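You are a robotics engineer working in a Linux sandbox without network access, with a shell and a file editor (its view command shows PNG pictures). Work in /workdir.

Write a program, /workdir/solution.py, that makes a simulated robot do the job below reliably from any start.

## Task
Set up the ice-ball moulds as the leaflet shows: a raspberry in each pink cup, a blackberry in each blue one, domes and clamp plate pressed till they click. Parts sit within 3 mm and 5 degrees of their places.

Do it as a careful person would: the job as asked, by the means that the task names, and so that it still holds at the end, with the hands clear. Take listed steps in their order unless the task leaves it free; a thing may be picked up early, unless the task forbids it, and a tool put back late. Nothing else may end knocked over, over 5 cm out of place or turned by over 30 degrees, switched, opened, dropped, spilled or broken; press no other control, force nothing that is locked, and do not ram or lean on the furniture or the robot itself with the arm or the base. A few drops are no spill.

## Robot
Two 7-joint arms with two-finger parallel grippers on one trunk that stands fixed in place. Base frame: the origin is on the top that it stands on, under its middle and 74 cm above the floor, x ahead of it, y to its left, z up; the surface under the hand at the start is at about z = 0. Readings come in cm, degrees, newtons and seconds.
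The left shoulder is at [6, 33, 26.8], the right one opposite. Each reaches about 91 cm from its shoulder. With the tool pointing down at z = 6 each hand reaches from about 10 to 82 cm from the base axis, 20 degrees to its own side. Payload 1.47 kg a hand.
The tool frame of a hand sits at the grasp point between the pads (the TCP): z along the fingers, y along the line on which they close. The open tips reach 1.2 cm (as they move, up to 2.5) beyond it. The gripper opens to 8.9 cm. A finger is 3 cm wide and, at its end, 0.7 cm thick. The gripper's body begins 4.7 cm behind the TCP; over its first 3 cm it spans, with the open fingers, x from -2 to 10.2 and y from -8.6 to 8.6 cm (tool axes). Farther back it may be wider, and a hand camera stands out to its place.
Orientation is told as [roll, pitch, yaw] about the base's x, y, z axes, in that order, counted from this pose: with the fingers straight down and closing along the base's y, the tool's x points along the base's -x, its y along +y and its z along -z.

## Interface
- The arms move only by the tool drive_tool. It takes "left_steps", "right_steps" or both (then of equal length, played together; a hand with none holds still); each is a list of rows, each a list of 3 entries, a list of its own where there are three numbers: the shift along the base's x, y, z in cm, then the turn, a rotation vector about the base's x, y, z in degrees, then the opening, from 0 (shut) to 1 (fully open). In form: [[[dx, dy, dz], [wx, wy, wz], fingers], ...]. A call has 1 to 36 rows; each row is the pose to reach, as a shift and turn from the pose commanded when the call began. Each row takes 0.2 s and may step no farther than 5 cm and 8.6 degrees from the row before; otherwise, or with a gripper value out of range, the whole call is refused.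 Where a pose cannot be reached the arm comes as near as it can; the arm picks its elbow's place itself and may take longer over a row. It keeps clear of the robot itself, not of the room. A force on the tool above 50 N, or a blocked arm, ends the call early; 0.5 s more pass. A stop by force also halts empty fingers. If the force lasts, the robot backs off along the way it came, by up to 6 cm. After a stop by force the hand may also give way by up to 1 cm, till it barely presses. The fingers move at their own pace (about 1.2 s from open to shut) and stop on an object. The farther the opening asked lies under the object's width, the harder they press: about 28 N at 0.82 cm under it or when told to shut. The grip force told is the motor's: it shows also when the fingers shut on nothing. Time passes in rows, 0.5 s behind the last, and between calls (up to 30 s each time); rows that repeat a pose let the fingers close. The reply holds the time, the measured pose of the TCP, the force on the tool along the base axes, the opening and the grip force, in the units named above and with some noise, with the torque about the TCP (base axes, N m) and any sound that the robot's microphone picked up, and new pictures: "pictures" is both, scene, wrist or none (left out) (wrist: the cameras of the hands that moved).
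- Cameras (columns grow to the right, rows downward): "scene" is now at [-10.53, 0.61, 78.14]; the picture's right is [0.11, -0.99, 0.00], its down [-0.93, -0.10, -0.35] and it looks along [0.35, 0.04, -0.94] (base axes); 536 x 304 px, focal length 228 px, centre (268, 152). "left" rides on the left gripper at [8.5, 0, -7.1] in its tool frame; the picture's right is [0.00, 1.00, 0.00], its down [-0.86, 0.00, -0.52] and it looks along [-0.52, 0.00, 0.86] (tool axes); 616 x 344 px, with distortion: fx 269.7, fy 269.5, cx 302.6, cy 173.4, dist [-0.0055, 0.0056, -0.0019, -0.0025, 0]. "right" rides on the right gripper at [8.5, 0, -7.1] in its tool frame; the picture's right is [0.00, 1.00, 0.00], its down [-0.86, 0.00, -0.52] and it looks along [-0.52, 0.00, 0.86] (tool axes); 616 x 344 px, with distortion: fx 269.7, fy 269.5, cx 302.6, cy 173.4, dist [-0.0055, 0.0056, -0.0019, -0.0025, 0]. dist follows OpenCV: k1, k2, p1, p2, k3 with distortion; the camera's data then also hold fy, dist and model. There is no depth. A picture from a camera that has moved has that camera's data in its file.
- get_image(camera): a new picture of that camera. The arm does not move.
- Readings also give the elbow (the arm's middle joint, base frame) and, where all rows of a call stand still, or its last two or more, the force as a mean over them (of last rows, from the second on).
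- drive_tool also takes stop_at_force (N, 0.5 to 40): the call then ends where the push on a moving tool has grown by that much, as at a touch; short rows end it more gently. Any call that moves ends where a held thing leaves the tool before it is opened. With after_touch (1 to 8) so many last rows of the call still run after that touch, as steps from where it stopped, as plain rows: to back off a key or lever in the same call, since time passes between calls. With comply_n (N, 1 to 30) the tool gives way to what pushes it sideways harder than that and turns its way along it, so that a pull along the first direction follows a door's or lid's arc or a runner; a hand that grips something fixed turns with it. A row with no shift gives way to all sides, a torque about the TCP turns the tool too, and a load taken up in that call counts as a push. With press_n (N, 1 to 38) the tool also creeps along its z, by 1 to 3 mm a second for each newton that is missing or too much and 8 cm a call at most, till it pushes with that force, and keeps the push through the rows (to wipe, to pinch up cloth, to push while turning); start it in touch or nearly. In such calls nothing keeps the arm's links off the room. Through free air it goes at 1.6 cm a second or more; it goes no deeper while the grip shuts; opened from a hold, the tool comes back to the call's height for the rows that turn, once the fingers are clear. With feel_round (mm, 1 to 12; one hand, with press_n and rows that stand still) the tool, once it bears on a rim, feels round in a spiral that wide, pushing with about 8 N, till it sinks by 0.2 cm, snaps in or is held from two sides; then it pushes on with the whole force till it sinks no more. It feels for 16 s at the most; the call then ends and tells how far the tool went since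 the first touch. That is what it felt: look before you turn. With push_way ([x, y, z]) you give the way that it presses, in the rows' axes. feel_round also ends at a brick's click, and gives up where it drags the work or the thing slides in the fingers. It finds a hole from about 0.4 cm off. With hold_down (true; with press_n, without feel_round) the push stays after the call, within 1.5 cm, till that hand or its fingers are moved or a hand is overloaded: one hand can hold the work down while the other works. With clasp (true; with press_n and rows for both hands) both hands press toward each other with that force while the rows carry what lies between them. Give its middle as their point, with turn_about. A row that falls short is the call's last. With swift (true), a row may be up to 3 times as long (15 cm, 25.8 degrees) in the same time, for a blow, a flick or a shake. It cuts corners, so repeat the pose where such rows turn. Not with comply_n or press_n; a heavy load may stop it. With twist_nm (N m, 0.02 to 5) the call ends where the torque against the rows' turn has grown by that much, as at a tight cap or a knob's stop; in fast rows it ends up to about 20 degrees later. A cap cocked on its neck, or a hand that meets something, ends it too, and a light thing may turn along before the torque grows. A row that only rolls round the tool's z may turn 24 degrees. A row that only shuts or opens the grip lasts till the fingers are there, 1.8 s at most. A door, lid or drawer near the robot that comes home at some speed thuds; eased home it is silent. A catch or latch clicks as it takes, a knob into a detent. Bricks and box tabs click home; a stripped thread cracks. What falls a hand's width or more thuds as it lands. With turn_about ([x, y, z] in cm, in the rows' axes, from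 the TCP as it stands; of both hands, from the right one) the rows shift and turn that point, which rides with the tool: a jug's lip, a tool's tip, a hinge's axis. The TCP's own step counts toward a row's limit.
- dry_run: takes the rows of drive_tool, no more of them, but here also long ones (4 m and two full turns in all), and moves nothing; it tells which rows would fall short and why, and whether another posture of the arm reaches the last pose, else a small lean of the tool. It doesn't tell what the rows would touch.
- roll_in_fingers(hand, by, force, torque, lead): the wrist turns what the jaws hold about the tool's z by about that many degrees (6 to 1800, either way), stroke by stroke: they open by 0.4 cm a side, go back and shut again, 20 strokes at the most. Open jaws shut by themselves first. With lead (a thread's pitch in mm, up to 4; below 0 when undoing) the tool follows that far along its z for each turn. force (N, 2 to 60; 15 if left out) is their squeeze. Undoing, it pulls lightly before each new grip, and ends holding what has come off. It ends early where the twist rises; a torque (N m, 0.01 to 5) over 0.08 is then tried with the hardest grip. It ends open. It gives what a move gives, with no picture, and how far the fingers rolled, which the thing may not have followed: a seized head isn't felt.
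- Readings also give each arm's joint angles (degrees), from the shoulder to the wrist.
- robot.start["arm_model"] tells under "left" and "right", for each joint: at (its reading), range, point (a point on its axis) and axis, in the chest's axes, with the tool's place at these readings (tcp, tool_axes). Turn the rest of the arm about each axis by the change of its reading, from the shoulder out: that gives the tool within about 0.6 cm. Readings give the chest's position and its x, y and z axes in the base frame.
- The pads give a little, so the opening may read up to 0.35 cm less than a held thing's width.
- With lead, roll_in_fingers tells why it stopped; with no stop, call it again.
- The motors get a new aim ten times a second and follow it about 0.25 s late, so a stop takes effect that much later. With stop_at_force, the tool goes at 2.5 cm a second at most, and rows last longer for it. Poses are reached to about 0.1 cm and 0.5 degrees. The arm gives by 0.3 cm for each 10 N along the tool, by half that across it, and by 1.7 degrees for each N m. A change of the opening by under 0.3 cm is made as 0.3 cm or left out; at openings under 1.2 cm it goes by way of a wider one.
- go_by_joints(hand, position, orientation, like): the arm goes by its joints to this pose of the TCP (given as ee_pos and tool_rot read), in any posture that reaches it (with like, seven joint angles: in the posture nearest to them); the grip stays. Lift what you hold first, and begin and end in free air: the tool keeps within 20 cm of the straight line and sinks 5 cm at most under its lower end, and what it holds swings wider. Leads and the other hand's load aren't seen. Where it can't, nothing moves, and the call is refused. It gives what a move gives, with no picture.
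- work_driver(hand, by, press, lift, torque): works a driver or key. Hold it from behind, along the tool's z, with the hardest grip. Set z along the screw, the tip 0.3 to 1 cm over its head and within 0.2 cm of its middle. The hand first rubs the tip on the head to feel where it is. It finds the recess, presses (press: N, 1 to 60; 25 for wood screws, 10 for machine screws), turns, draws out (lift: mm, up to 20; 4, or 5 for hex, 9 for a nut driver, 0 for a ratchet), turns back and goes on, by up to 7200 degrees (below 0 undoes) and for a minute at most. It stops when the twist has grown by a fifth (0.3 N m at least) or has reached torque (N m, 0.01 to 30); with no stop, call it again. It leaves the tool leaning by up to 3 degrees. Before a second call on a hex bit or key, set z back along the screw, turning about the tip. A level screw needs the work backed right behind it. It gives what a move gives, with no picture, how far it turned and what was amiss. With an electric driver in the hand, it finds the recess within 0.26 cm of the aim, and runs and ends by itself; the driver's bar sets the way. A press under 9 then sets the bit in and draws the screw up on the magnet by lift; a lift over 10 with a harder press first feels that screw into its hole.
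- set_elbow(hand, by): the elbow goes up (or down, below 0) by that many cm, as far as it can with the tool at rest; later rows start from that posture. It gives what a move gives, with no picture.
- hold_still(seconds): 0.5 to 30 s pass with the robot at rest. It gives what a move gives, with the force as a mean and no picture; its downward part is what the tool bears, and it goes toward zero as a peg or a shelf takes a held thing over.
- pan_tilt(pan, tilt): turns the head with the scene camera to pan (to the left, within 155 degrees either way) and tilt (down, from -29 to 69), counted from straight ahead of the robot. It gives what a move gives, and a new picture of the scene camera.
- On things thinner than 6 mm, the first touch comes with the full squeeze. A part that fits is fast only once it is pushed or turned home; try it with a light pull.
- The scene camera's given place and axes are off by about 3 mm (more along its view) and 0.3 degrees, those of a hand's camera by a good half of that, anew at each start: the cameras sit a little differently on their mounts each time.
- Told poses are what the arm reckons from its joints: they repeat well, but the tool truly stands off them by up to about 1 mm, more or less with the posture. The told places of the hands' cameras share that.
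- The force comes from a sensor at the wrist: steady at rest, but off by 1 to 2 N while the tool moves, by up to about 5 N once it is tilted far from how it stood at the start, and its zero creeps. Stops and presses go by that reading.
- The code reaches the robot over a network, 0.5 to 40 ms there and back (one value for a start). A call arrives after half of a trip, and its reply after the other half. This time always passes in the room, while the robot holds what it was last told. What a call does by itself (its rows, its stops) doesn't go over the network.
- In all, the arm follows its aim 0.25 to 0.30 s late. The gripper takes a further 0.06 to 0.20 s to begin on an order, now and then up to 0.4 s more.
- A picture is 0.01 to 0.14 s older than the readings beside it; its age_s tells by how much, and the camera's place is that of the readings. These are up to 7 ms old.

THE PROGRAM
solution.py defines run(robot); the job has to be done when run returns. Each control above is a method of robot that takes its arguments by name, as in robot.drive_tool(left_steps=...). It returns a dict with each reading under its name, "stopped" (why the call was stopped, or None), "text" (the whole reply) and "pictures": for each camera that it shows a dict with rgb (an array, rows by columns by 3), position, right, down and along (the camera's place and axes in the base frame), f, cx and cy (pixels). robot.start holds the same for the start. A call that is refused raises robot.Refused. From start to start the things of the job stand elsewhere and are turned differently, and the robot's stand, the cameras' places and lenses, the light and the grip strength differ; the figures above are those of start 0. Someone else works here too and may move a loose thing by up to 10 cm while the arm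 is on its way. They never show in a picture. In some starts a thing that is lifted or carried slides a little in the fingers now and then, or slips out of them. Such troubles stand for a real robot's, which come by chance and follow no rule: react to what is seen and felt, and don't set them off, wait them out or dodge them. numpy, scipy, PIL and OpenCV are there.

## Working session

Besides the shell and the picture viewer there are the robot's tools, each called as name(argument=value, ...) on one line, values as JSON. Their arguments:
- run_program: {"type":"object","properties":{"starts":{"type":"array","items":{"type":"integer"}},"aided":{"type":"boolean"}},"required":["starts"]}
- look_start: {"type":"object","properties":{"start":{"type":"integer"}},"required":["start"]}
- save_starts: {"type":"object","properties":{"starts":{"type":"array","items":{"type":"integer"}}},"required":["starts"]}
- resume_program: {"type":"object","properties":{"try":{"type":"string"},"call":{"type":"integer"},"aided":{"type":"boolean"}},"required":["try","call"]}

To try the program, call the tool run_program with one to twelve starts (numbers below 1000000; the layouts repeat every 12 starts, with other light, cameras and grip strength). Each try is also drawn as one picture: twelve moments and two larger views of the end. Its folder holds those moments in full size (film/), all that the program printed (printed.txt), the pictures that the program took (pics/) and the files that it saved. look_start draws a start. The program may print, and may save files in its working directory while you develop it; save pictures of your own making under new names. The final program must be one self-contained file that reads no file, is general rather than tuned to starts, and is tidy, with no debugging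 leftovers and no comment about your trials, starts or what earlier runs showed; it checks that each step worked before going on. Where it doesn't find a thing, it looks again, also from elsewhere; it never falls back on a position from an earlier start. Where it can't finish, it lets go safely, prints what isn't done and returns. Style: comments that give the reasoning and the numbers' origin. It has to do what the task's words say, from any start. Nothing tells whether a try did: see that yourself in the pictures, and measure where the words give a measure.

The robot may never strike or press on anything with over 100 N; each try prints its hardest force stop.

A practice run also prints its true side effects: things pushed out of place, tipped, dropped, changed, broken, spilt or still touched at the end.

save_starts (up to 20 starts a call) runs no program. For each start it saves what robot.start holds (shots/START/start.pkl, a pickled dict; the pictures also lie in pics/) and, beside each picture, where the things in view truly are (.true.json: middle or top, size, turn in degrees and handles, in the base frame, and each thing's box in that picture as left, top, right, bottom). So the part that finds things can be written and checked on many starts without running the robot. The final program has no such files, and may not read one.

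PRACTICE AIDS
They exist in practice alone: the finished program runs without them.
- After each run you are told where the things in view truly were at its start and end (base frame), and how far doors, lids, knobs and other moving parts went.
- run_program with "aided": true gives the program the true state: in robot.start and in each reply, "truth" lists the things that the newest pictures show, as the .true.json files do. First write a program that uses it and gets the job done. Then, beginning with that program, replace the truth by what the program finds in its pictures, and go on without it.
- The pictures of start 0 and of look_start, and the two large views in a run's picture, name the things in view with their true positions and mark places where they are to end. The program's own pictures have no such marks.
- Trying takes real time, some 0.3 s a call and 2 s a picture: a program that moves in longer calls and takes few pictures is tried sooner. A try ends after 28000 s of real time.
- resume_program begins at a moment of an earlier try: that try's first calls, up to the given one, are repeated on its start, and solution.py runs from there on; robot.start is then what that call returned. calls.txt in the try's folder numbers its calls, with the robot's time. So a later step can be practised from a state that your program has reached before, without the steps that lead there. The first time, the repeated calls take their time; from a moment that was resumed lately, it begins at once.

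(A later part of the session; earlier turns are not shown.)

```bash
cd /workdir && cat src/f_map.py src/g_scout.py
```

```text
# ---------------------------------------------------------------------------------------------
# What is where.  Things may be moved at any time, so every picture corrects the map.

TRAY_SURE = 0.4   # the share of its edges that has to show for the tray to count as seen
LOST = 1.5        # the doubt about the place of a tray that has to be searched for


def outranks(old, new):
    """Whether a known thing is to be believed rather than a new sighting in its place."""
    if old.kind == new.kind:
        return old.doubt < new.doubt and length(old.place - new.place) < 2 * new.doubt + 0.3
    # Shadows and highlights on a part can look like a smaller one.
    return old.score + 0.2 * np.sign(old.shape.spot[1] - new.shape.spot[1]) > new.score


class Map:

    def __init__(self):
        self.room = Room()
        self.tray = None
        self.laid = []    # the parts that are set up, with poses in the tray's frame
        self.loose = []

    def seated(self, part):
        """A part with its pose in the tray's frame, as it stands in the base frame."""
        return part.moved(self.tray.place + self.tray.axes @ part.place, self.tray.axes @ part.axes)

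    def stack(self):
        """The tray and all that is in it."""
        return [self.tray] + [self.seated(part) for part in self.laid] if self.tray else []

    def edged_stack(self):
        """The stack's parts whose edges can be fitted; a dome hides the rim of its cup."""
        return [thing for thing in self.stack() if thing.shape in (TRAY, CUP, PLATE)]

    def obstacles(self, but=None):
        return [drum + (0, 0, min(thing.doubt, 1.5), 0, 0) for thing in self.stack() + self.loose
                if thing is not but for drum in thing.drums('drums')]

    def of_kind(self, kind):
        return [thing for thing in self.loose if thing.kind == kind]

    def missing(self):
        kinds = [thing.kind for thing in self.stack() + self.loose]
        return [kind for kind, count in COUNTS.items() if kinds.count(kind) < count]

    def fit_tray(self, view, guess, span, turn):
        """The tray's pose near a guess, by its edges and those of what is in it."""
        known, self.tray = self.tray, guess
        things, domes = self.edged_stack(), [t for t in self.stack() if t.shape is DOME]
        self.tray = known
        tray, share = fit(view, things, drums_of(domes), level_freedoms(span, turn))
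        tray.doubt = view.error + 0.4 / view.scale(tray.place)
        return tray, share

    def track_tray(self, view):
        """Follows the tray; returns whether this picture showed it."""
        if self.tray:
            tray, share = self.fit_tray(view, self.tray, 0.7 + self.tray.doubt, 3)
            if share > TRAY_SURE:
                # A poorer look counts only if it tells that the tray has moved.
                if (tray.doubt < self.tray.doubt + 0.01 or view.scale(tray.place) > 11
                        or length(tray.place - self.tray.place) > 0.3 + 2 * tray.doubt):
                    self.tray = tray
                return True
        # It has been moved, or is not in the picture.  Square as it is, it is taken to have turned
        # least; at first, to face as the leaflet does.
        facing = self.tray.yaw if self.tray else heading(self.room.leaflet[1][:, 0])
        guesses = candidates(view, self.room, 'tray')
        fits = [self.fit_tray(view, guess.moved(guess.place, rz(
            facing + wrapped(guess.yaw - facing, 90))), 2.0, 9) for guess in guesses[:2]]
        tray, share = max(fits, key=lambda result: result[1], default=(None, 0))
        if share > TRAY_SURE + 0.15:
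            self.tray = tray
            return True
        if self.tray:
            wood, shown = view.share('wood', self.tray.place + circle(5, 1.5))
            if (wood * shown).mean() > 0.4:
                self.tray.doubt = LOST
        return False

    def shows_seated(self, view, part):
        """Whether the picture shows the part's colour where the part is to end."""
        height, radius = part.shape.patch
        patch = self.seated(part).place + np.vstack([circle(radius * share, height, 16)
                                                     for share in (0.75, 1)])
        colour, shown = view.share(COLOURS[part.kind], patch)
        return shown.mean() > 0.3 and colour[shown].mean() > 0.3

    def notice(self, view):
        """Adds the loose things that a picture shows, and drops those that it shows to be gone."""
        view.hide(hulls_of(self.stack()), wholly=True)
        kept = []
        for thing in self.loose:
            there = match(view, thing, 0)
            others = drums_of(other for other in self.loose if other is not thing)
            middle = thing.place + thing.shape.spot[0] * UP
            if (not there or there.score > 0.15 or there.doubt > max(0.6, thing.doubt)
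                    or behind(middle[None], view.eye, others)[0]):
                kept.append(thing)
        self.loose = kept
        # Big things come first: each hides its patch of the picture from the search for the next.
        for kind in ('clamp plate', 'pink cup', 'blue cup', 'raspberry', 'blackberry', 'dome'):
            if sum(part.kind == kind for part in self.laid) == COUNTS[kind]:
                continue
            for new in candidates(view, self.room, kind):
                view.hide(new.hulls(), wholly=True)
                rivals = [old for old in self.loose if length((old.place - new.place)[:2])
                          < max(old.shape.spot[1] + new.shape.spot[1], 2.2)]
                if not any(outranks(old, new) for old in rivals):
                    self.loose = [old for old in self.loose if old not in rivals] + [new]


# ---------------------------------------------------------------------------------------------
# Getting about and looking round.

CRUISE = 8.0     # on long moves, hand and load stay above the tallest thing, a dome in its cup
RISE = 9.3       # how high a part is lifted, and from where it is looked at: CRUISE and margins
TOUCH = 4.0      # the force that ends an approach: above the sensor's 2 N of error while moving
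GENTLE = 0.15    # step in a row before a sure touch: the arm stops 0.25 s late, at 33 N for each cm


def load_balls(held):
    points = np.vstack(held.hulls())
    points = points[::len(points) // 24]
    return np.c_[points, np.full(len(points), 0.2)]


class Scout:
    """Moves the arms through free air and keeps the map up to date."""

    def __init__(self, robot):
        self.robot, self.body, self.map = robot, Body(robot), Map()
        self.random = np.random.default_rng(0)
        self.parked = {hand: False for hand in HANDS}
        self.refused = {hand: [] for hand in HANDS}
        self.first_views = []
        self.hand = None   # the hand at work
        self.held = None   # what it holds, with its pose in the tool's frame

    def holds(self, hand):
        return hand == self.hand and self.held is not None

    def space(self, hand, width, drums=None, load=(), floor=CRUISE, shunned=(), alone=False):
        """The hand's free room; `alone` supposes that the other arm has been parked."""
        body, other = self.body, HANDS[hand == 'left']
        posture = self.park_posture(other) if alone else body.joints(other)
        drums = (self.map.obstacles() if drums is None else drums) + [
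            drum for arm in body.arms.values() for drum in arm.foot]
        return Space(body.arms[hand], body.arms[other].balls(posture, body.width(other)),
                     self.map.room, drums, width, load, floor, shunned)

    def go(self, hand, goal, **more):
        """Takes the arm and its load to a posture, round all that is known to be in the way."""
        body, path = self.body, None
        self.parked[hand] = False
        load = load_balls(self.held) if self.holds(hand) else ()
        for _ in range(60):
            if travel(body.joints(hand), goal) < 1:
                return
            path = path or self.space(hand, body.width(hand), load=load, **more).route(
                body.joints(hand), goal, self.random, self.refused[hand])
            if not path:
                break
            aim = body.swing(hand, path[0])
            if aim is None:
                self.refused[hand].append((body.joints(hand), path[0]))
            elif travel(aim, goal) < 1:
                return
            # The arm may end in a somewhat different posture; the rest is then planned anew.
            if aim is None or travel(body.joints(hand), aim) > 6:
                path = None
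            elif aim is path[0]:
                path.pop(0)
        raise Blocked(f'no free way was found for the {hand} arm')

    def park_posture(self, hand):
        """Hand high and turned away from the other arm, as far as the wall allows."""
        if self.parked[hand]:
            return self.body.joints(hand)
        arm = self.body.arms[hand]
        outward = np.arange(-20, 131, 5.0)
        postures = np.tile([0, -22, 0, 112, 0, 90, 0.0], (len(outward), 1))
        postures[:, 0] = outward * np.sign(arm.shoulder[1]) * arm.sign[0]
        balls = [arm.balls(posture, FULL_WIDTH) for posture in postures]
        gaps = np.array([(self.map.room.gaps(b[:, :3]) - b[:, 3]).min() for b in balls])
        return postures[(np.abs(outward - 65) + 300 * ramp(gaps, 7, 0)).argmin()]

    def park(self, hand):
        if not self.parked[hand]:
            self.go(hand, self.park_posture(hand), floor=CRUISE + 4)
            self.parked[hand] = True

    def take(self, hand):
        """Makes room for this hand."""
        self.park(HANDS[hand == 'left'])

    def picture(self, hand):
        """A picture from the hand at rest; the extra row lets the arm settle first."""
        self.body.drive(hand, pictures='wrist')
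        return self.body.view(hand, self.map.room)

    def head_picture(self, pan, tilt):
        self.body.note(self.robot.pan_tilt(pan=pan, tilt=tilt))
        return self.body.view('scene', self.map.room)

    def look(self, view):
        """Takes a picture into the map; returns whether it showed the tray."""
        if self.held:
            view.hide(from_frame(self.held, *self.body.pose(self.hand)).hulls(), wholly=True)
        tray_seen = self.map.track_tray(view)
        self.map.notice(view)
        return tray_seen

    def find_room(self):
        """Finds leaflet and table before any long move, turning the head until both are seen."""
        body, room = self.body, self.map.room
        views = [body.view(camera, room) for camera in ('scene',) + HANDS]
        # Straight up is free: the hands start before the leaflet, which leans away from them.
        for hand in HANDS:
            place = body.pose(hand)[0]
            if place[2] < room.HEIGHT + 7:
                body.drive(hand, np.r_[place[:2], room.HEIGHT + 7])
        for pan, tilt in ((0, 62), (30, 55), (-30, 55), (0, 45), (60, 55), (-60, 55)):
            views.append(self.head_picture(pan, tilt))
            if room.find_leaflet(views):
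                for view in views:
                    view.hide([room.leaflet_hull()])
                    view.tell_colours(room.ground)
                if room.find_table(views):
                    self.first_views = views
                    return
        raise Trouble('the leaflet and the table were not found')

    def lookouts(self, hand, cells):
        """Postures from which the hand's camera looks down on the table, and what each sees."""
        arm, room = self.body.arms[hand], self.map.room
        places = np.repeat(room.grid(12, 29).reshape(-1, 3), 4, 0)
        yaws = heading(places - arm.shoulder) + np.resize([180, 90, -90, 180], len(places))
        # At a tilt of 31 degrees the camera looks straight down; at 0, back towards the arm.
        tilts = np.resize([31, 31, 31, 0], len(yaws))
        postures, index = arm.postures(places, tool_axes(yaws, tilts))
        good = (arm.strain(postures) < 1.2) & (
            self.space(hand, FULL_WIDTH, alone=True).slack(postures) > 2)
        postures = postures[good][np.unique(index[good], return_index=True)[1]]
        screens = MAST + [(*other.shoulder[:2], 7, 0, 35) for other in self.body.arms.values()] + [
            (*(room.leaflet[0] + room.leaflet[1] @ (x, 12, 0))[:2], 8, 0, 24) for x in (-14, 0, 14)]
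        sights = []
        for place, axes in zip(*arm.tool(postures)):
            # The camera's place and axes on the tool; fingers fill the lowest third of its picture.
            eye = place + axes @ (8.5, 0, -7.1)
            right, down, along = np.array([(0, 1, 0), (-0.86, 0, -0.52), (-0.52, 0, 0.86)]) @ (
                (cells - eye) @ axes).T
            sights.append((np.abs(right) < along) & (down > -0.52 * along) & (down < 0.15 * along)
                          & (length(cells - eye) < 62) & ~behind(cells, eye, screens))
        return [(hand, posture, sight) for posture, sight in zip(postures, sights)]

    def survey(self, enough, looks=14, about=()):
        """Looks over the table, each time from where most is new, until `enough` says so.

        If places are given, only what lies `about` them counts.
        """
        room = self.map.room
        cells = room.grid(3, 1.5).reshape(-1, 3)
        beyond_leaflet = ((cells - room.leaflet[0]) @ room.leaflet[1])[:, :2]
        # What no camera has seen counts most; the head's camera misses berries and domes at times.
        worth = np.where((np.abs(beyond_leaflet[:, 0]) < 24) & (beyond_leaflet[:, 1] > -2), 0, 1.0)
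        worth *= room.on_table(cells) * (1.2 - ramp(length(cells), 30, 100))
        if about:
            worth *= ramp(length(cells[:, None] - about).min(-1), 9, 4)

        def take_in(view, left):
            seen = np.all([view.shows(cells + step) for step in circle(3, 0, 4)], 0)
            worth[seen & (length(cells - view.eye) < (65 if left < 0.2 else 120))] *= left
            self.look(view)

        take_in(self.head_picture(0, 66), 0.3)
        lookouts = [lookout for hand in HANDS for lookout in self.lookouts(hand, cells)]
        for _ in range(looks):
            if not lookouts or enough():
                break
            gains = [worth[sight].sum() / (1 + travel(self.body.joints(hand), posture) / 400)
                     for hand, posture, sight in lookouts]
            hand, posture, sight = lookouts.pop(np.argmax(gains))
            try:
                self.take(hand)
                if not self.holds(hand):
                    self.body.drive(hand, width=FULL_WIDTH)
                self.go(hand, posture, floor=CRUISE + 4)
            except Blocked:
                continue
            worth[sight] *= 0.7
            take_in(self.picture(hand), 0.1)

    def find_all(self):
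        room = self.map.room
        self.find_room()
        for view in self.first_views:
            self.look(view)
        for hand in sorted(HANDS, key=lambda hand: abs(self.body.pose(hand)[0][1]), reverse=True):
            self.park(hand)
        # With the arms out of the way, more of the table's edges and of the leaflet shows.
        views = [self.head_picture(pan, 58) for pan in (25, -25)]
        room.find_table(self.first_views + views)
        for view in views:
            self.look(view)
        self.survey(lambda: not self.map.missing())

    def look_closer(self, places):
        """Forgets what showed only faintly, and looks at these places from close by."""
        self.map.loose = [thing for thing in self.map.loose if thing.score > 0.6]
        self.survey(lambda: False, 2, places)

    def find(self, kind):
        """Searches the table for a part that is not where it was."""
        def found():
            return self.map.tray and self.map.tray.doubt < LOST and (
                kind == 'tray' or self.map.of_kind(kind))

        if not found():
            self.survey(found)
        if not found():
            raise NotFound(f'no {kind} is to be seen')
```

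```bash
cd /workdir && cat src/d_see.py
```

```text
# ---------------------------------------------------------------------------------------------
# Seeing.  Colours are taken as log ratios and relative to the table's wood, which removes the
# light's and the camera's cast and most of the shadows.

def finger_hulls(width):
    """Corner points of the convex pieces that make up the two fingers, in the tool frame."""
    y, z = width / 2, tip_reach(width)
    pieces = [lattice((-1.5, 1.5), (y, y + 0.75), (z, z - 1.6)),
              lattice((-1.5, 1.5), (y, y + 1.3), (z - 1.5, z - 4.4)),
              np.vstack([lattice((-1.2, 1.2), (y, y + 1.7), (z - 3.6,)),
                         lattice((-1.2, 1.2), (y + 0.3, y + 4.2), (z - 6.8,))])]
    return pieces + [piece * (1, -1, 1) for piece in pieces]


def ball_hull(ball, eye):
    across = np.linalg.svd((ball[:3] - eye)[None])[2][1:]
    return ball[:3] + circle(ball[3], 0, 12)[:, :2] @ across


def behind(points, eye, drums):
    """Which points the drums hide from the eye."""
    if not len(drums):
        return np.zeros(len(points), bool)
    drums, ray = np.array(drums), points - eye
    centre, flat = drums[:, :2] - eye[:2], (ray[:, :2] ** 2).sum(-1)[:, None] + 1e-9
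    nearest = ray[:, :2] @ centre.T / flat
    half = (drums[:, 2] ** 2 - (centre ** 2).sum(-1)) / flat + nearest ** 2
    reach = np.sqrt(np.maximum(half, 0))
    levels = (drums[:, 3:].T[:, None] - eye[2]) / ray[:, 2:]
    enters = np.maximum(nearest - reach, levels.min(0))
    leaves = np.minimum(nearest + reach, levels.max(0))
    return ((half > 0) & (enters < leaves) & (enters < 1) & (leaves > 0)).any(-1)


def told_pose(picture):
    return (np.array(picture['position']),
            np.array([picture[axis] for axis in ('right', 'down', 'along')]).T)


class View:
    """A picture, and the place and axes of the camera that took it."""

    def __init__(self, picture, eye, axes, error):
        """`error` is how far off the camera's pose may put a thing on the table."""
        self.eye, self.axes, self.error = eye, axes, error
        self.rgb = picture['rgb'].astype(np.float32)
        self.size = np.array(self.rgb.shape[1::-1])
        self.focal = np.array([picture['f'], picture.get('fy', picture['f'])])
        self.centre = np.array([picture['cx'], picture['cy']]) - 0.5   # counted from pixel middles
        self.distortion = np.array(picture.get('dist', np.zeros(5)))
        self.cover = np.full(self.rgb.shape[:2], np.inf, np.float32)
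        # For edges: lightness and two colour differences, to be divided by the light around.
        smooth = cv2.GaussianBlur(self.rgb, (0, 0), 0.7)
        self.tones = smooth @ np.float32([[1 / 3, 1, -0.7], [1 / 3, -1, -0.7], [1 / 3, 0, 1.4]])
        self.light = cv2.GaussianBlur(self.tones[..., 0], (0, 0), 4) + 25
        dy, dx = np.gradient(cv2.GaussianBlur(self.tones, (0, 0), 1.2), axis=(0, 1))
        self.slopes = np.dstack([(a * b).sum(-1) / self.light ** 2
                                 for a, b in ((dx, dx), (dx, dy), (dy, dy))])
        self.logs = np.log(smooth + 6)
        self.tint, self.colours = {}, {}

    def project(self, points):
        local = (points - self.eye) @ self.axes
        x, y = (np.clip(local[..., k] / np.maximum(local[..., 2], 0.05), -3, 3) for k in (0, 1))
        k1, k2, p1, p2, k3 = self.distortion
        r = np.minimum(x * x + y * y, 2.5)   # the lens's formula holds only within the picture
        swell = 1 + r * (k1 + r * (k2 + r * k3))
        return np.stack([x * swell + 2 * p1 * x * y + p2 * (r + 2 * x * x),
                         y * swell + 2 * p2 * x * y + p1 * (r + 2 * y * y)],
                        -1) * self.focal + self.centre

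    def scale(self, point):
        """Pixels per cm at a point."""
        return self.focal[0] / length(point - self.eye)

    def hide(self, hulls, wholly=False):
        """Notes where convex bodies cover what lies behind them, or wholly, the picture."""
        for hull in hulls:
            if ((hull - self.eye) @ self.axes[:, 2]).max() > 1:
                mask = np.zeros(self.cover.shape, np.uint8)
                corners = cv2.convexHull(np.int32(np.round(self.project(hull))))
                cv2.fillConvexPoly(mask, corners, 1)
                cv2.polylines(mask, [corners], True, 1, 4)
                near = 0 if wholly else length(hull - self.eye).min()
                np.minimum(self.cover, near, out=self.cover, where=mask > 0)

    def sample(self, image, pixels):
        column, row = (np.clip(pixels[..., k] + 0.5, 0, self.size[k] - 1).astype(int)
                       for k in (0, 1))
        return image[row, column]

    def shows(self, points, pixels=None):
        """Which points lie in the picture and are not covered."""
        pixels = self.project(points) if pixels is None else pixels
        return (((pixels > 3) & (pixels < self.size - 4)).all(-1)
                & (self.sample(self.cover, pixels) > length(points - self.eye)))

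    def tell_colours(self, ground):
        """Soft masks of the colours, given points that lie mostly on bare wood."""
        tint = self.logs[..., ::2] - self.logs[..., 1:2]   # red and blue against green
        # Under neutral light the wood is at (0.26, -0.33); casts move it by up to 0.1.
        wood = np.array([0.26, -0.33])
        seen = self.sample(tint, self.project(ground[self.shows(ground)]))
        for within in (0.2, 0.1):
            near = seen[length(seen - wood) < within]
            if len(near) > 30:
                wood = np.median(near, 0)
        red, blue = np.moveaxis(tint - wood.astype(np.float32), -1, 0)
        # From there, white is at (-0.25, 0.28), a dome (-0.18, 0.21), pink (0.22, 0.42),
        # blue (-0.4, 0.75), teal (-0.9, 0.22) and a raspberry (0.9, 0.38).
        self.tint = {'red': red, 'blue': blue}
        pale, warm = 0.75 * blue - 0.66 * red, 0.75 * red + 0.66 * blue
        grey = ramp(np.abs(warm), 0.24, 0.14)
        self.colours = {
            'wood': ramp(np.hypot(red, blue), 0.2, 0.1),
            'pale': ramp(pale, 0.07, 0.24) * ramp(pale, 0.65, 0.5) * grey,
            'pink': ramp(warm, 0.14, 0.3) * ramp(red, -0.02, 0.1) * ramp(red, 0.95, 0.75),
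            'blue': ramp(blue + warm, 0.38, 0.62) * ramp(red, 0.06, -0.04),
            'teal': ramp(red, -0.38, -0.55) * ramp(blue, 0.6, 0.45),
            'red': ramp(red - 0.6 * blue, 0.05, 0.4) * ramp(red, 0.15, 0.4)}
        # The tray is whiter than the glare on the wood, and may hold cups.
        self.colours['tray'] = np.maximum.reduce([self.colours['pale'] * ramp(pale, 0.15, 0.28),
                                                  self.colours['pink'], self.colours['blue']])
        # Black is what is much darker than the brightest around it, and has no colour.
        light = self.logs[..., 0]
        reach = int(np.clip(3 * self.scale(self.eye * (1, 1, 0)), 9, 75)) | 1
        around = cv2.morphologyEx(light, cv2.MORPH_CLOSE, np.ones((reach, reach), np.uint8))
        self.colours['black'] = (ramp(around - light, 0.3, 0.7) * ramp(red, 0.3, 0.1)
                                 * ramp(pale, 0.7, 0.55) * ramp(pale, 0.02, 0.12))

    def share(self, colour, points):
        """How much of the colour the points show, and which of them show at all."""
        pixels = self.project(points)
        return self.sample(self.colours[colour], pixels), self.shows(points, pixels)


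COLOURS = {'tray': 'tray', 'pink cup': 'pink', 'blue cup': 'blue', 'raspberry': 'red',
           'blackberry': 'black', 'dome': 'pale', 'clamp plate': 'teal'}


class Room:
    """What stands fast: the leaflet on its easel, the table, and the wall behind it."""

    # The leaflet is an A3 sheet that leans back at 62 degrees; easel and all, it is 19.3 deep.
    HALF_WIDTH, DEPTH, HEIGHT, LEAN = 21.0, 19.3, 26.5, rz(90.0) @ ry(-62.0)[:, 0]
    TABLE = np.array([120.0, 85.0])

    def __init__(self):
        # Both frames have x to the right and y to the back as one faces the leaflet.  They start
        # at the middle of the leaflet's foot and at the table's back right corner.
        self.leaflet = self.table = None
        self.ground = lattice(np.arange(0, 50, 1.5), np.arange(-30, 30, 1.5), [0])

    def leaflet_hull(self):
        top = self.LEAN * self.HEIGHT / self.LEAN[2]
        profile = np.array([(0, -0.5, 0), top - (0, 0.5, 0), top + (0, 1, 0), (0, self.DEPTH, 0)])
        corners = np.vstack([profile + (s * self.HALF_WIDTH, 0, 0) for s in (1, -1)])
        return self.leaflet[0] + corners @ self.leaflet[1].T

    def gaps(self, points):
        """Distances to the leaflet, the wall and whatever stands on the table next to ours."""
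        x, y, z = np.moveaxis((points - self.leaflet[0]) @ self.leaflet[1], -1, 0)
        sides = np.stack([np.abs(x) - self.HALF_WIDTH, y - self.DEPTH, z - self.HEIGHT,
                          z * self.LEAN[1] - y * self.LEAN[2]])
        # The leaflet's place is known to a centimetre; the wall stands 2 behind the table.
        leaflet = np.maximum(sides.max(0), length(np.maximum(sides[[0, 3]], 0).T).T) - 1.0
        x, y, z = np.moveaxis((points - self.table[0]) @ self.table[1], -1, 0)
        beside = np.maximum.reduce([12 - x, z - self.HEIGHT - 2, 62 - length(points[..., :2])])
        return np.minimum.reduce([leaflet, -y - 1.0, beside])

    def find_leaflet(self, views):
        """Fits the three teal plates printed on the leaflet, its margins and the wood before it."""
        def on_face(spots):
            return spots[:, :1] * (1, 0, 0) + spots[:, 1:] * self.LEAN

        plates = np.vstack([np.vstack([circle(radius, 0, 8)[:, :2], (0, 0)]) + (x, y)
                            for x, y, radius in ((-15, 8.5, 1.5), (-2.8, 9.8, 2.5), (12.3, 7, 3))])
        margins = np.vstack([lattice(np.arange(-19, 20, 3.8), (1.4, 15.5)),
                             lattice((-20, -10, 5.5, 19.5), (4, 8, 11)),
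                             lattice((-20, 19.5), (18, 23, 28))])
        marks = (('teal', on_face(plates), 1.0), ('pale', on_face(margins), 0.7),
                 ('wood', lattice(np.arange(-20, 21, 5), [-1.2], [0]), 0.3))

        def scores(poses):
            total = 0
            for colour, spots, weight in marks:
                points = np.float32(spots @ rz(-poses[:, 2]) + (poses * (1, 1, 0))[:, None])
                shares, shown = np.moveaxis([view.share(colour, points) for view in views], 1, 0)
                # A spot that no picture shows counts as a poor match.
                match = ((shares * shown).sum(0) + 0.03) / (shown.sum(0) + 0.1)
                total = total + weight * match.mean(-1)
            return total

        # Its foot is within reach and it faces the robot, give or take 60 degrees.
        poses = lattice(np.arange(10, 85, 2.5), np.arange(-65, 66, 2.5), np.arange(-60, 61, 8.0))
        poses[:, 2] += heading(poses) - 90
        for step, keep in ((1.0, 12), (0.5, 2), (0.25, 1)):
            best = poses[np.argsort(-scores(poses))[:keep]]
            poses = (best[:, None] + step * lattice(*[range(-2, 3)] * 3) * (1, 1, 2)).reshape(-1, 3)
        found = scores(poses)
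        if found.max() > 1.35:
            self.leaflet = (poses[found.argmax()] * (1, 1, 0), rz(poses[found.argmax(), 2]))
        return found.max() > 1.35

    def find_table(self, views):
        """Finds the back and right edges, where the wood gives way to wall and grey table."""
        cells = lattice(np.arange(-60, 120.0), np.arange(-110, 110.0), [0]).reshape(180, 220, 3)
        points, outward = [], []
        for view in views:
            wood, shown = view.share('wood', cells)
            slope = np.dstack(np.gradient(cv2.GaussianBlur(wood, (5, 5), 1.2)))
            border = (cv2.erode(np.uint8(shown), np.ones((5, 5))) > 0) & (length(slope) > 0.15)
            points.append(cells[border] - self.leaflet[0])
            outward.append(-slope[border])
        points, outward = np.vstack(points), np.vstack(outward)

        def edge(normal, least, most):
            """The length and distance of the longest straight border that faces that way."""
            facing = outward @ normal[:2]
            weights = facing * ramp(facing / length(outward), 0.96, 0.995)
            bins = np.arange(least - 1.25, most, 0.5)
            lengths = np.convolve(np.histogram(points @ normal, bins, weights=weights)[0],
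                                  np.ones(5), 'valid')
            return lengths.max(), least + lengths.argmax() / 2

        turns = self.leaflet[1] @ rz(np.arange(-40, 40.1, 1))
        edges = np.array([[edge(axes[:, 0], 15, 110), edge(axes[:, 1], 18, 50)] for axes in turns])
        best = edges[..., 0].sum(-1).argmax()
        (side_length, side), (back_length, back) = edges[best]
        if back_length < 8:
            return False
        if side_length < 5:   # until that edge shows, the leaflet is taken to stand in the middle
            side = self.TABLE[0] / 2
        self.table = (self.leaflet[0] + turns[best] @ (side, back, 0), turns[best])
        self.ground = self.grid(1.5).reshape(-1, 3)
        return True

    def grid(self, step, z=0, beyond=0):
        """Points over the whole table top, in rows and columns."""
        x, y = (np.arange(-size - beyond, beyond, step) for size in self.TABLE)
        points = self.table[0] + lattice(x, y, [z]) @ self.table[1].T
        return np.float32(points).reshape(len(x), len(y), 3)

    def on_table(self, points):
        local = ((points - self.table[0]) @ self.table[1])[..., :2]
        return ((local < -1) & (local > 1 - self.TABLE)).all(-1)


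def spots(view, room, kind):
    """Places on the table where a disc of the part's size shows its colour and a ring does not."""
    height, inner, near, far = SHAPES[kind].spot
    step = 0.25 if inner < 2 else 0.5
    grid = room.grid(step, height, far)
    colour, shown = view.share(COLOURS[kind], grid)
    # Seen flatter than 25 degrees, parts smear too much to be told.
    shown = np.float32(shown & (length(grid - view.eye) < 2.4 * (view.eye[2] - height)))
    span = np.arange(-int(far / step), int(far / step) + 1) * step
    radius = np.hypot(span[:, None], span)
    means = []
    for kernel, least in ((radius <= inner, 0.5), ((radius >= near) & (radius <= far), 0.25)):
        kernel = np.float32(kernel / kernel.sum())
        total, seen = (cv2.filter2D(image, -1, kernel, borderType=cv2.BORDER_CONSTANT)
                       for image in (colour * shown, shown))
        means.append(np.where(seen > least, total / np.maximum(seen, 0.1), np.nan))
    scores = cv2.GaussianBlur(np.nan_to_num(means[0] * (1 - means[1]) ** 2), (0, 0), 1.5)
    peaks = (scores == maximum_filter(scores, int(2 * inner / step) | 1)) & (scores > 0.2)
    places = grid[peaks][np.argsort(-scores[peaks])] * (1, 1, 0)
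    return [place for place in places if room.on_table(place)][:3 + 2 * COUNTS[kind]]


def match(view, thing, rounds=3):
    """Centres a part's silhouette on its colour.

    Returns the part with its score: how well the colour fills the silhouette and keeps out of a
    band round it.  Returns None where too little of it shows.
    """
    for step in range(rounds + 1):
        hulls = thing.hulls()
        middle = np.vstack(hulls).mean(0)
        centre, pixels = view.project(middle), [view.project(hull) for hull in hulls]
        blur, band = 0.8, 2 + 0.12 * thing.shape.spot[1] * view.scale(middle)
        # All is done in a window of 80 pixels round the part, whatever its size in the picture.
        zoom = 38 / (np.abs(np.vstack(pixels) - centre).max() + blur + band)
        window = np.c_[zoom * np.eye(2), 40 - zoom * centre]
        colour, cover = (cv2.warpAffine(image, window, (80, 80), flags=how) for image, how in
                         ((view.colours[COLOURS[thing.kind]], cv2.INTER_LINEAR),
                          (view.cover, cv2.INTER_NEAREST)))
        shown = cover > length(middle - view.eye)
        inside = np.zeros((80, 80), np.uint8)
        for corners in pixels:
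            corners = np.int32(np.round(16 * (40 + zoom * (corners - centre))))
            cv2.fillConvexPoly(inside, cv2.convexHull(corners), 1, shift=4)
        away = cv2.distanceTransform(1 - inside, cv2.DIST_L2, 3) / zoom
        inside, around = inside > 0, (away > blur) & (away < blur + band)
        if shown[inside].mean() < 0.55 or shown[around].mean() < 0.3:
            return None
        weights = colour * shown * (away < blur + band)
        if step == rounds or weights.sum() < 20:
            break
        cells = lattice(range(80), range(80))[:, ::-1]
        shift = weights.ravel() @ cells / weights.sum() - cells[(inside & shown).ravel()].mean(0)
        slopes = view.project(middle + 0.1 * np.eye(3)[:2]) - centre
        thing = thing.moved(thing.place + np.r_[0.1 * np.linalg.solve(slopes.T, shift / zoom), 0])
    score = colour[inside & shown].mean() * (1 - colour[around & shown].mean()) ** 2
    # About a pixel and a half of error, more if seen flat or in part.
    flat = length(middle - view.eye) / (view.eye[2] - middle[2])
    doubt = (view.error + 1.5 * flat / view.scale(middle)
             + 0.6 * thing.shape.spot[1] * (~shown[inside]).mean())
    return Thing(thing.kind, thing.place, thing.axes, score, doubt)


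def candidates(view, room, kind):
    """What looks like parts of one kind on the table in this picture, the clearest first."""
    found = []
    for place in spots(view, room, kind):
        if SHAPES[kind] is BERRY:   # it lies in its dish, unless it has fallen on the bare table
            wood, shown = view.share('wood', place + circle(2.0, 0))
            place[2] = DISH_FLOOR * ((wood * shown).sum() < 0.35 * shown.sum())
        yaws = np.arange(0, 90, 11.25) if SHAPES[kind].slab else [0.0]
        tries = [match(view, Thing(kind, place, rz(yaw))) for yaw in yaws]
        best = max(filter(None, tries), key=lambda thing: thing.score, default=None)
        if best and best.score > 0.42 and all(
                length(best.place - other.place) > SHAPES[kind].spot[1] for other in found):
            found.append(best)
    return sorted(found, key=lambda thing: -thing.score)


def visible_edges(view, things):
    """The things' edge points, and directions, that the things themselves do not hide."""
    outlines = [thing.outline(view.eye) for thing in things]
    points, along = (np.vstack(part) for part in zip(*outlines))
    free = ~behind(points, view.eye, drums_of(things, 'solids'))
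    return points[free], along[free]


def fit(view, things, blockers, freedoms):
    """Moves a rigid group of things until its edges lie on those in the picture.

    Each freedom is a shift and a turn (six numbers) about the first thing's place, as large as
    the search is to be wide.  Returns the first thing and the share of the edges that was found.
    """
    pivot, freedoms = things[0].place, np.array(freedoms, float)
    points, along = visible_edges(view, things)

    def moved(amounts):
        change = amounts @ freedoms
        return (points - pivot) @ turned(change[3:]).T + pivot + change[:3]

    def open_to_view(where):
        return view.shows(where) & ~behind(where, view.eye, blockers)

    # A coarse search first, in steps of two pixels or so, on a blurred picture.
    amounts, shown = np.zeros(len(freedoms)), open_to_view(points)
    if shown.sum() < 15:
        return things[0], 0.0
    some = np.flatnonzero(shown)[::1 + shown.sum() // 150]
    pixels, normals = edge_normals(view, points[some], along[some])
    slides = np.array([view.project(moved(0.1 * unit)[some]) - pixels
                       for unit in np.eye(len(freedoms))]) * 10
    most = (25, 25, 12, 5)[len(freedoms) - 1]   # some 15000 trials at the most
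    counts = np.clip(length(slides).mean(-1) / 2, 2, most).astype(int)
    trials = lattice(*[np.linspace(-1, 1, 2 * count + 1) for count in counts])
    changes = trials @ freedoms
    at = view.project(points[some] + changes[:, None, :3]
                      + np.cross(np.radians(changes[:, None, 3:]), points[some] - pivot))
    xx, xy, yy = np.moveaxis(view.sample(view.slopes, at), -1, 0)
    across = np.sqrt(np.maximum(0, xx * normals[:, 0] ** 2 + yy * normals[:, 1] ** 2
                                + 2 * xy * normals[:, 0] * normals[:, 1]))
    amounts = trials[(across / (across + 0.03)).mean(-1).argmax()]

    for window in (3.0, 2.0, 1.5):
        shown = open_to_view(moved(amounts))
        targets, normals, weights = edges_near(view, moved(amounts)[shown], along[shown], window)

        def misses(amounts):
            return ((view.project(moved(amounts)[shown]) - targets) * normals).sum(-1)

        # The last terms keep a freedom that the picture does not fix where it was.
        amounts = least_squares(lambda a: np.r_[weights * misses(a), 0.3 * a], amounts,
                                loss='cauchy', f_scale=0.5).x
    change = amounts @ freedoms
    found = (weights * (np.abs(misses(amounts)) < 1)).sum() / max(len(weights), 25)
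    return things[0].moved(pivot + change[:3], turned(change[3:]) @ things[0].axes), found


def edge_normals(view, points, along):
    pixels = view.project(points)
    way = view.project(points + 0.02 * along) - pixels
    return pixels, way[:, ::-1] * (1, -1) / (length(way)[:, None] + 1e-9)


def edges_near(view, points, along, window):
    """For each model point: the pixel of the edge next to it, its normal, and a weight."""
    pixels, normals = edge_normals(view, points, along)
    offsets = np.arange(-window - 0.75, window + 0.76, 0.25)
    columns, rows = np.moveaxis(pixels[:, None] + offsets[:, None] * normals[:, None], -1, 0)
    tones = np.stack([map_coordinates(view.tones[..., k], [rows, columns], order=1, mode='nearest')
                      for k in range(3)], -1)
    slope = length(tones[:, 6:] - tones[:, :-6]) / 1.5 / view.sample(view.light, pixels)[:, None]
    before, middle, after = slope[:, :-2], slope[:, 1:-1], slope[:, 2:]
    offsets = offsets[4:-4]
    peaks = np.where((middle >= before) & (middle > after), middle, 0)
    best = (np.arange(len(points)), (peaks / (1 + (offsets / window) ** 2)).argmax(-1))
    bend = np.minimum(before[best] - 2 * middle[best] + after[best], -1e-9)
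    shift = offsets[best[1]] + 0.25 * np.clip((before[best] - after[best]) / bend / 2, -1, 1)
    # The wood's grain and the picture's noise change by about 2 % of the light in a pixel.
    return pixels + shift[:, None] * normals, normals, ramp(peaks[best], 0.012, 0.035)


def level_freedoms(span, turn=0):
    """Shifts along the table, and a turn about the vertical if one is given."""
    return [(span, 0, 0, 0, 0, 0), (0, span, 0, 0, 0, 0)] + [(0, 0, 0, 0, 0, turn)] * bool(turn)
```

```bash
cd /workdir && cat src/e_body.py dev/tail.py dev/logs.py dev/replay.py dev/ed.py dev/build.py; ls dev; ls | head -50
```

```text
# ---------------------------------------------------------------------------------------------
# The robot: readings, short straight moves, moves by the joints, and pictures.

class Body:

    def __init__(self, robot):
        self.robot, self.readings = robot, robot.start
        self.arms = {hand: Arm(robot.start, hand) for hand in HANDS}
        self.asked = {hand: self.width(hand) for hand in HANDS}
        self.clicks = 0
        # Each hand's camera: its place and axes in the tool frame, and how surely that is known.
        self.mounts, self.sureness = {}, {hand: 0 for hand in HANDS}
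        for hand in HANDS:
            (place, tool), (eye, axes) = self.pose(hand), told_pose(robot.start['pictures'][hand])
            self.mounts[hand] = (eye - place) @ tool, tool.T @ axes

    def note(self, reply):
        self.readings = reply
        self.clicks += any(sound in str(reply.get('heard')) for sound in ('snap', 'click'))
        return reply

    def pose(self, hand):
        angles = Rotation.from_euler('xyz', self.readings[hand + '_tool_rot'], degrees=True)
        return np.array(self.readings[hand + '_ee_pos']), angles.as_matrix() @ FINGERS_DOWN

    def joints(self, hand):
        return np.array(self.readings[hand + '_joint angles'])

    def width(self, hand):
        return self.readings[hand + '_gripper_width']

    def squeeze(self, hand):
        return self.readings[hand + '_finger_force']

    def force(self, hand):
        return np.array(self.readings[hand + '_ft_force'])

    def drive(self, hand, place=None, axes=None, width=None, rest=0, step=2.5, **options):
        """Goes straight to a pose, `step` in a row, and rests there for so many rows.

        Returns why the call was stopped, or None.
        """
        here, now = self.pose(hand)
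        shift = np.zeros(3) if place is None else place - here
        turn = Rotation.from_matrix(np.eye(3) if axes is None else axes @ now.T)
        turn = turn.as_rotvec(degrees=True)
        if width is not None:
            self.asked[hand] = width
        opening = float(np.clip(self.asked[hand] / FULL_WIDTH, 0, 1))
        count = int(min(max(length(shift) / step, length(turn) / 6), 28)) + 1
        rows = [[(share * shift).tolist(), (share * turn).tolist(), opening]
                for share in np.minimum(np.arange(1, count + rest + 1) / count, 1)]
        try:
            return self.note(self.robot.drive_tool(**{hand + '_steps': rows}, **options))['stopped']
        except self.robot.Refused as refusal:
            raise Trouble(f'a move of the {hand} hand was refused: {refusal}') from refusal

    def swing(self, hand, goal):
        """Goes along the straight joint line toward a posture, as far as one call can.

        Returns the posture that was aimed at, or None if even a short step is refused.
        """
        start = self.joints(hand)
        line = np.linspace(start, goal, 17)
        places, axes = self.arms[hand].tool(line)
        # The robot takes such a move only if the tool neither strays nor sinks much, and it may
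        # lose the posture where the wrist goes through its stretched position in a long step.
        strays = length(places - np.linspace(places[0], places[-1], 17)).max()
        sinks = places[[0, -1], 2].min() - places[:, 2].min()
        short = np.abs(goal - start).max() < 12
        if not short and (strays > 15 or sinks > 3.5 or start[5] * goal[5] < 0):
            return self.swing(hand, line[8])
        angles = Rotation.from_matrix(axes[-1] @ FINGERS_DOWN).as_euler('xyz', degrees=True)
        try:
            reply = self.robot.go_by_joints(hand=hand, position=places[-1].tolist(),
                                            orientation=angles.tolist(), like=goal.tolist())
        except self.robot.Refused:
            return None if short else self.swing(hand, line[8])
        if self.note(reply)['stopped']:
            raise Trouble(f'the {hand} arm was stopped on its way: {reply["stopped"]}')
        return goal

    def hand_view(self, hand):
        """The hand camera's picture of the last reply.

        The camera sits some 2 mm off its told place, which is all the play that a cup has in its
        well.  The open fingers, whose place is known, show where it really sits.
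        """
        (place, tool), (eye, axes) = self.pose(hand), self.mounts[hand]
        view = View(self.readings['pictures'][hand], place + tool @ eye, tool @ axes, 0.1)
        if self.width(hand) > FULL_WIDTH - 0.05 and self.sureness[hand] < 0.9:
            fingers, share = fit(view, [Thing('fingers', place, tool)], [], 0.6 * np.eye(6)[:3])
            if share > max(self.sureness[hand], 0.5):
                view.eye = view.eye + place - fingers.place
                self.mounts[hand], self.sureness[hand] = ((view.eye - place) @ tool, axes), share
        return view

    def view(self, camera, room):
        """The camera's picture of the last reply, with robot and leaflet marked as cover."""
        if camera in HANDS:
            view = self.hand_view(camera)
        else:
            picture = self.readings['pictures'][camera]
            view = View(picture, *told_pose(picture), 0.7)
        hulls = [drum_hull(drum) for drum in MAST[:-1]]
        for hand, arm in self.arms.items():
            place, axes = self.pose(hand)
            balls = arm.balls(self.joints(hand), self.width(hand)) + (0, 0, 0, 0.8)
            if hand == camera:   # of its own hand, a camera sees only the fingers
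                balls = balls[:sum(map(len, arm.links[:5]))]
            hulls += [ball_hull(ball, view.eye) for ball in balls]
            hulls += [place + hull @ axes.T for hull in finger_hulls(self.width(hand))]
            hulls += [drum_hull(drum) for drum in arm.foot]
        view.hide(hulls + ([room.leaflet_hull()] if room.leaflet else []))
        view.tell_colours(room.ground)
        return view


# ---- dev only: logging of calls, truth and fits
import pickle as _pk, time as _tm, traceback as _tb, os as _os, builtins as _bi
_NAMES={'blue mould cup':'blue cup','pink mould cup':'pink cup','frosted dome':'dome','large blackberry':'blackberry','large raspberry':'raspberry','teal clamp plate':'clamp plate','white mould tray':'tray'}
_D=[]
def _p(*a): _D.append(' '.join(map(str,a)))
def print(*a):
    _p(f'#{_R.n} !!',*a); _bi.print(f'#{_R.n}',*a)
class _Rec:
    def __init__(s,r): s._r=r; s.start=r.start; s.Refused=r.Refused; s.log=[('start',{},s._slim(r.start))]; s.truth=r.start.get('truth',[]); s.n=0; s.t=0
    def _slim(s,rep):
        rep=dict(rep); rep.pop('text',0); rep['pictures']={c:dict(p,rgb=cv2.imencode('.png',p['rgb'])[1]) for c,p in (rep.get('pictures') or {}).items()}; return rep
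    def __getattr__(s,name):
        def call(**kw):
            s.n+=1
            try: rep=getattr(s._r,name)(**kw)
            except s.Refused as e:
                s.log.append((name,kw,str(e))); _p(f'   #{s.n} REFUSED',name,str(e)[:200]); raise
            s.log.append((name,kw,s._slim(rep)))
            s.t=rep.get('time_s',s.t)
            if rep.get('pictures') and 'truth' in rep: s.truth=rep['truth']
            h=kw.get('hand') or ('left' if 'left_steps' in kw else 'right')
            odd=[f'{k}={str(v)[:90]}' for k,v in rep.items() if v and (k in('stopped','heard') or 'reach' in k or 'short' in k)]
            if name=='go_by_joints':
                a=Arm(s.start,h); c=a.centres(np.array([rep[h+'_joint angles'],kw['like']]),np.zeros((1,4))); d=length(c[0]-c[1]).max()
                if d>4: odd.append(f"POSTURE off {d:.0f}cm like {np.round(kw['like'])} by {np.round(np.array(rep[h+'_joint angles'])-kw['like'])}")
            if 'feel_round' in kw: odd.append('FEEL '+str(rep.get(f'the {h} tool went since the first touch')))
            if odd or 'press_n' in kw: _p(f'   #{s.n}',name[:5],kw.get('press_n',''),rep[h+'_ee_pos'],'F',rep[h+'_ft_force'],'w',rep[h+'_gripper_width'],*[o.replace('the force on the tool changed by as much as was asked','touch').split('; the comm')[0] for o in odd])
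            return rep
        return call
def _err(t):
    c=[x for x in _R.truth if _NAMES.get(x['name'])==t.kind]
    if not c: return ''
    x=min(c,key=lambda x:length(np.array(x['centre'][:2])-t.place[:2])); mid=t.place+t.axes[:,2]*x['size'][2]/2
    return f"err {np.round(mid-x['centre'],2)}"+(f" yaw {wrapped(t.yaw-x['yaw'],90):.1f}" if t.shape.slab else '')+(f" TILT {x['tilt']}" if x.get('tilt',0)>2 else '')
def _wrap(owner,name,after=None,before=None):
    f=owner[name] if isinstance(owner,dict) else getattr(owner,name)
    def g(*a,**k):
        if before: before(*a,**k)
        r=f(*a,**k)
        if after: after(r,*a,**k)
        return r
    if isinstance(owner,dict): owner[name]=g
    else: setattr(owner,name,g)
_wrap(globals(),'fit',lambda r,v,th,*a:_p(f'     #{_R.n} fit {r[0].kind} {r[1]:.2f} s{v.scale(r[0].place):.0f} d{np.round(r[0].place-th[0].place,2)}'+(f' dyaw {wrapped(r[0].yaw-th[0].yaw):.1f}' if r[0].shape.slab else ''),_err(r[0]) if r[1]>.3 else '') if r[1]>0 else 0)
_wrap(Job,'choose',lambda r,s,seat:r and _p(f'  #{_R.n} choose',r[0],r[1].place.round(1),f'score {r[1].score:.2f} cost {r[2].cost:.1f} tilt {np.degrees(np.arcsin(r[2].axes[2,0])):.0f}',r[2].posture.round(),_err(r[1])))
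_wrap(Job,'bring',before=lambda s,p:_p(f'#{_R.n} t={_R.t:.0f} ===',p.kind,p.place))
def _inhand(r,s,v):
    c=[x for x in _R.truth if _NAMES.get(x['name'])==s.held.kind]; P,A=s.body.pose(s.hand); now=from_frame(s.held,P,A)
    if not c: return
    x=min(c,key=lambda x:length(np.array(x['centre'])-now.place)); mid=now.place+now.axes[:,2]*x['size'][2]/2
    _p(f'     #{_R.n} inhand true-believed (tool)',np.round((x['centre']-mid)@A,2),'tilt',x.get('tilt',0))
_wrap(Job,'aim',_inhand)
_wrap(Job,'close_on',lambda r,s,sh:_p(f'     #{_R.n} closed ask {s.body.asked[s.hand]:.2f}',s.body.width(s.hand),s.body.squeeze(s.hand),r))
_wrap(Job,'lower',lambda r,s,place,axes,step=.5:_p(f'     #{_R.n} gentle',s.held and s.held.kind,r,f'over {s.body.pose(s.hand)[0][2]-place[2]-.4:.2f}') if step<.5 else 0)
def _seated(r,m,v,part):
    h,rad=part.shape.patch; c,sh=v.share(COLOURS[part.kind],m.seated(part).place+np.vstack([circle(rad*k,h,16) for k in(.75,1)]))
    _p(f'     #{_R.n} seated {part.kind} {r} shown {sh.mean():.2f} colour {c[sh].mean() if sh.any() else 0:.2f}')
_wrap(Map,'shows_seated',_seated)
_wrap(Scout,'survey',lambda r,s,*e:_p(f'  #{_R.n} survey done; missing',s.map.missing(),[(t.kind,*t.place[:2].round(1).tolist(),round(float(t.score),2),round(float(t.doubt),1)) for t in s.map.loose]))
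_wrap(Space,'route',lambda r,*a:_p(f'  #{_R.n} route',r and len(r)) if r is None or len(r)>2 else 0)
_run=run
def run(robot):
    global _R
    _R=_Rec(robot); t=_tm.process_time()
    try: _run(_R)
    except Exception: print(_tb.format_exc()[-700:])
    finally:
        print(f'END t={_R.t:.0f} cpu {_tm.process_time()-t:.0f}')
        open('detail.txt','w').write('\n'.join(_D)+'\n'); _pk.dump(_R.log,open('log.pkl','wb'))
exec(open('dev/t7.py').read().split("if __name__")[0])
def load(run):
    L=pickle.load(open(f'/workdir/runs/{run}/log.pkl','rb')); return L
def full(rep):
    rep=dict(rep); rep['pictures']={c:dict(p,rgb=cv2.imdecode(p['rgb'],1)) for c,p in rep.get('pictures',{}).items()}; return rep
def hand_of(kw): return kw.get('hand') or ('left' if 'left_steps' in kw else 'right')
def show(L,a,b):
    for n in range(a,b+1):
        name,kw,r=L[n]
        if isinstance(r,str): print(n,name,'REFUSED',r); continue
        h=hand_of(kw); rows=kw.get(h+'_steps')
        print(n,name[:5],h[0],f"t{r.get('time_s',0):.1f}",(f'rows {len(rows)} d{np.round(rows[-1][0],2)} ask {rows[-1][2]*8.88:.2f}' if rows else ''),{k:v for k,v in kw.items() if k not in(h+'_steps','hand','like','position','orientation')},'->',r.get(h+'_ee_pos'),'F',r.get(h+'_ft_force'),'w',r.get(h+'_gripper_width'),r.get(h+'_finger_force'),r.get('heard',''),(r.get('stopped') or '')[:70])
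def pics(L,ns,cols=3,scale=1,crop=None):
    ims=[]
    for n in ns:
        for c,p in L[n][2].get('pictures',{}).items():
            im=np.ascontiguousarray(cv2.imdecode(p['rgb'],1)[...,::-1])
            if crop: im=np.ascontiguousarray(im[crop[1]:crop[3],crop[0]:crop[2]])
            cv2.putText(im,f'{n}{c[0]}',(4,14),0,0.5,(0,255,255),1); ims.append(im)
    mont(ims,'view/a.png',cols,scale)
def truth_things(rep):
    return [(t,Thing(NAMES[t['name']],np.r_[t['centre'][:2],t['centre'][2]-t['size'][2]/2],rz(t['yaw']))) for t in rep.get('truth',[]) if t['name'] in NAMES]
if __name__=='__main__' and len(sys.argv)>2:
    L=load(sys.argv[1])
    if sys.argv[2]=='show': show(L,int(sys.argv[3]),int(sys.argv[4]))
    if sys.argv[2]=='pics': pics(L,[int(a) for a in sys.argv[5:]],int(sys.argv[3]),float(sys.argv[4]))
"""Replays a logged run offline: R=Replay(run, upto); job=play(R) stops with Done at call `upto`"""
exec(open('dev/logs.py').read().split("if __name__=='__main__' and len")[0])
class Done(BaseException): pass
class Replay:
    class Refused(Exception): pass
    def __init__(s,run,upto=None):
        s.L=load(run); s.n=0; s.upto=upto or len(s.L)-1; s.start=s.rep(0)
    def rep(s,n):
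        r=full(s.L[n][2]); r['text']=''; return r
    def __getattr__(s,name):
        def call(**kw):
            if s.n>=s.upto: raise Done()
            s.n+=1; nm,k,r=s.L[s.n]
            assert nm==name,(s.n,nm,name)
            if isinstance(r,str): raise s.Refused(r)
            return s.rep(s.n)
        return call
def play(R,stop=None):
    job=S.Job(R)
    try:
        job.find_all()
        for k,part in enumerate(S.STEPS):
            if stop is not None and k>=stop: break
            job.bring(part)
    except Done: pass
    return job
def sub(f,a,b):
    s=open(f).read(); assert s.count(a)==1,(f,a,s.count(a)); open(f,'w').write(s.replace(a,b))
def between(f,a,b,new):
    s=open(f).read(); i=s.index(a); j=s.index(b,i); open(f,'w').write(s[:i]+new+s[j:])
H,P,A,D,B,M,G,J=['/workdir/src/'+n+'.py' for n in 'a_head b_parts c_arm d_see e_body f_map g_scout h_job'.split()]; T='/workdir/dev/tail.py'
"""build.py [tail]: src/*.py -> solution.py (with dev/<tail>.py appended for dev runs)"""
import glob,sys
def source(): return ''.join(open(f).read() for f in sorted(glob.glob('/workdir/src/*.py'))).rstrip()+'\n'
def module(tail=None):
    import types
    s=source()+(open(f'/workdir/dev/{tail}.py').read() if tail else '')
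    open('/tmp/sol_dev.py','w').write(s)
    m=types.ModuleType('sol'); sys.modules['sol']=m; exec(compile(s,'/tmp/sol_dev.py','exec'),m.__dict__); return m
if __name__=='__main__':
    s=source()+''.join('\n\n'+open(f'/workdir/dev/{t}.py').read() for t in sys.argv[1:])
    compile(s,'solution.py','exec'); open('/workdir/solution.py','w').write(s); print(len(s.splitlines()),'lines')
ba.py
build.py
c1.py
dump.py
e1.py
e2.py
e3.py
e4.py
e5.py
ed.py
ends.py
f1.py
f2.py
f3.py
f4.py
f5.py
fake.py
h1.py
h2.py
inh.py
k1.py
k2.py
kin0.py
l1.py
logs.py
m1.py
m2.py
m3.py
m4.py
m5.py
m6.py
m7.py
mont.py
p1.py
q1.py
q2.py
q3.py
q4.py
q5.py
q6.py
q7.py
q8.py
r1.py
r2.py
replay.py
sol_035_tail.py
t1.py
t2.py
t3.py
t4.py
t5.py
t6.py
t7.py
tail.py
v1.py
vis0.py
x_berry.py
x_head.py
x_joint.py
xlib.py
dev
pics
runs
shots
solution.py
src
start0
view
```

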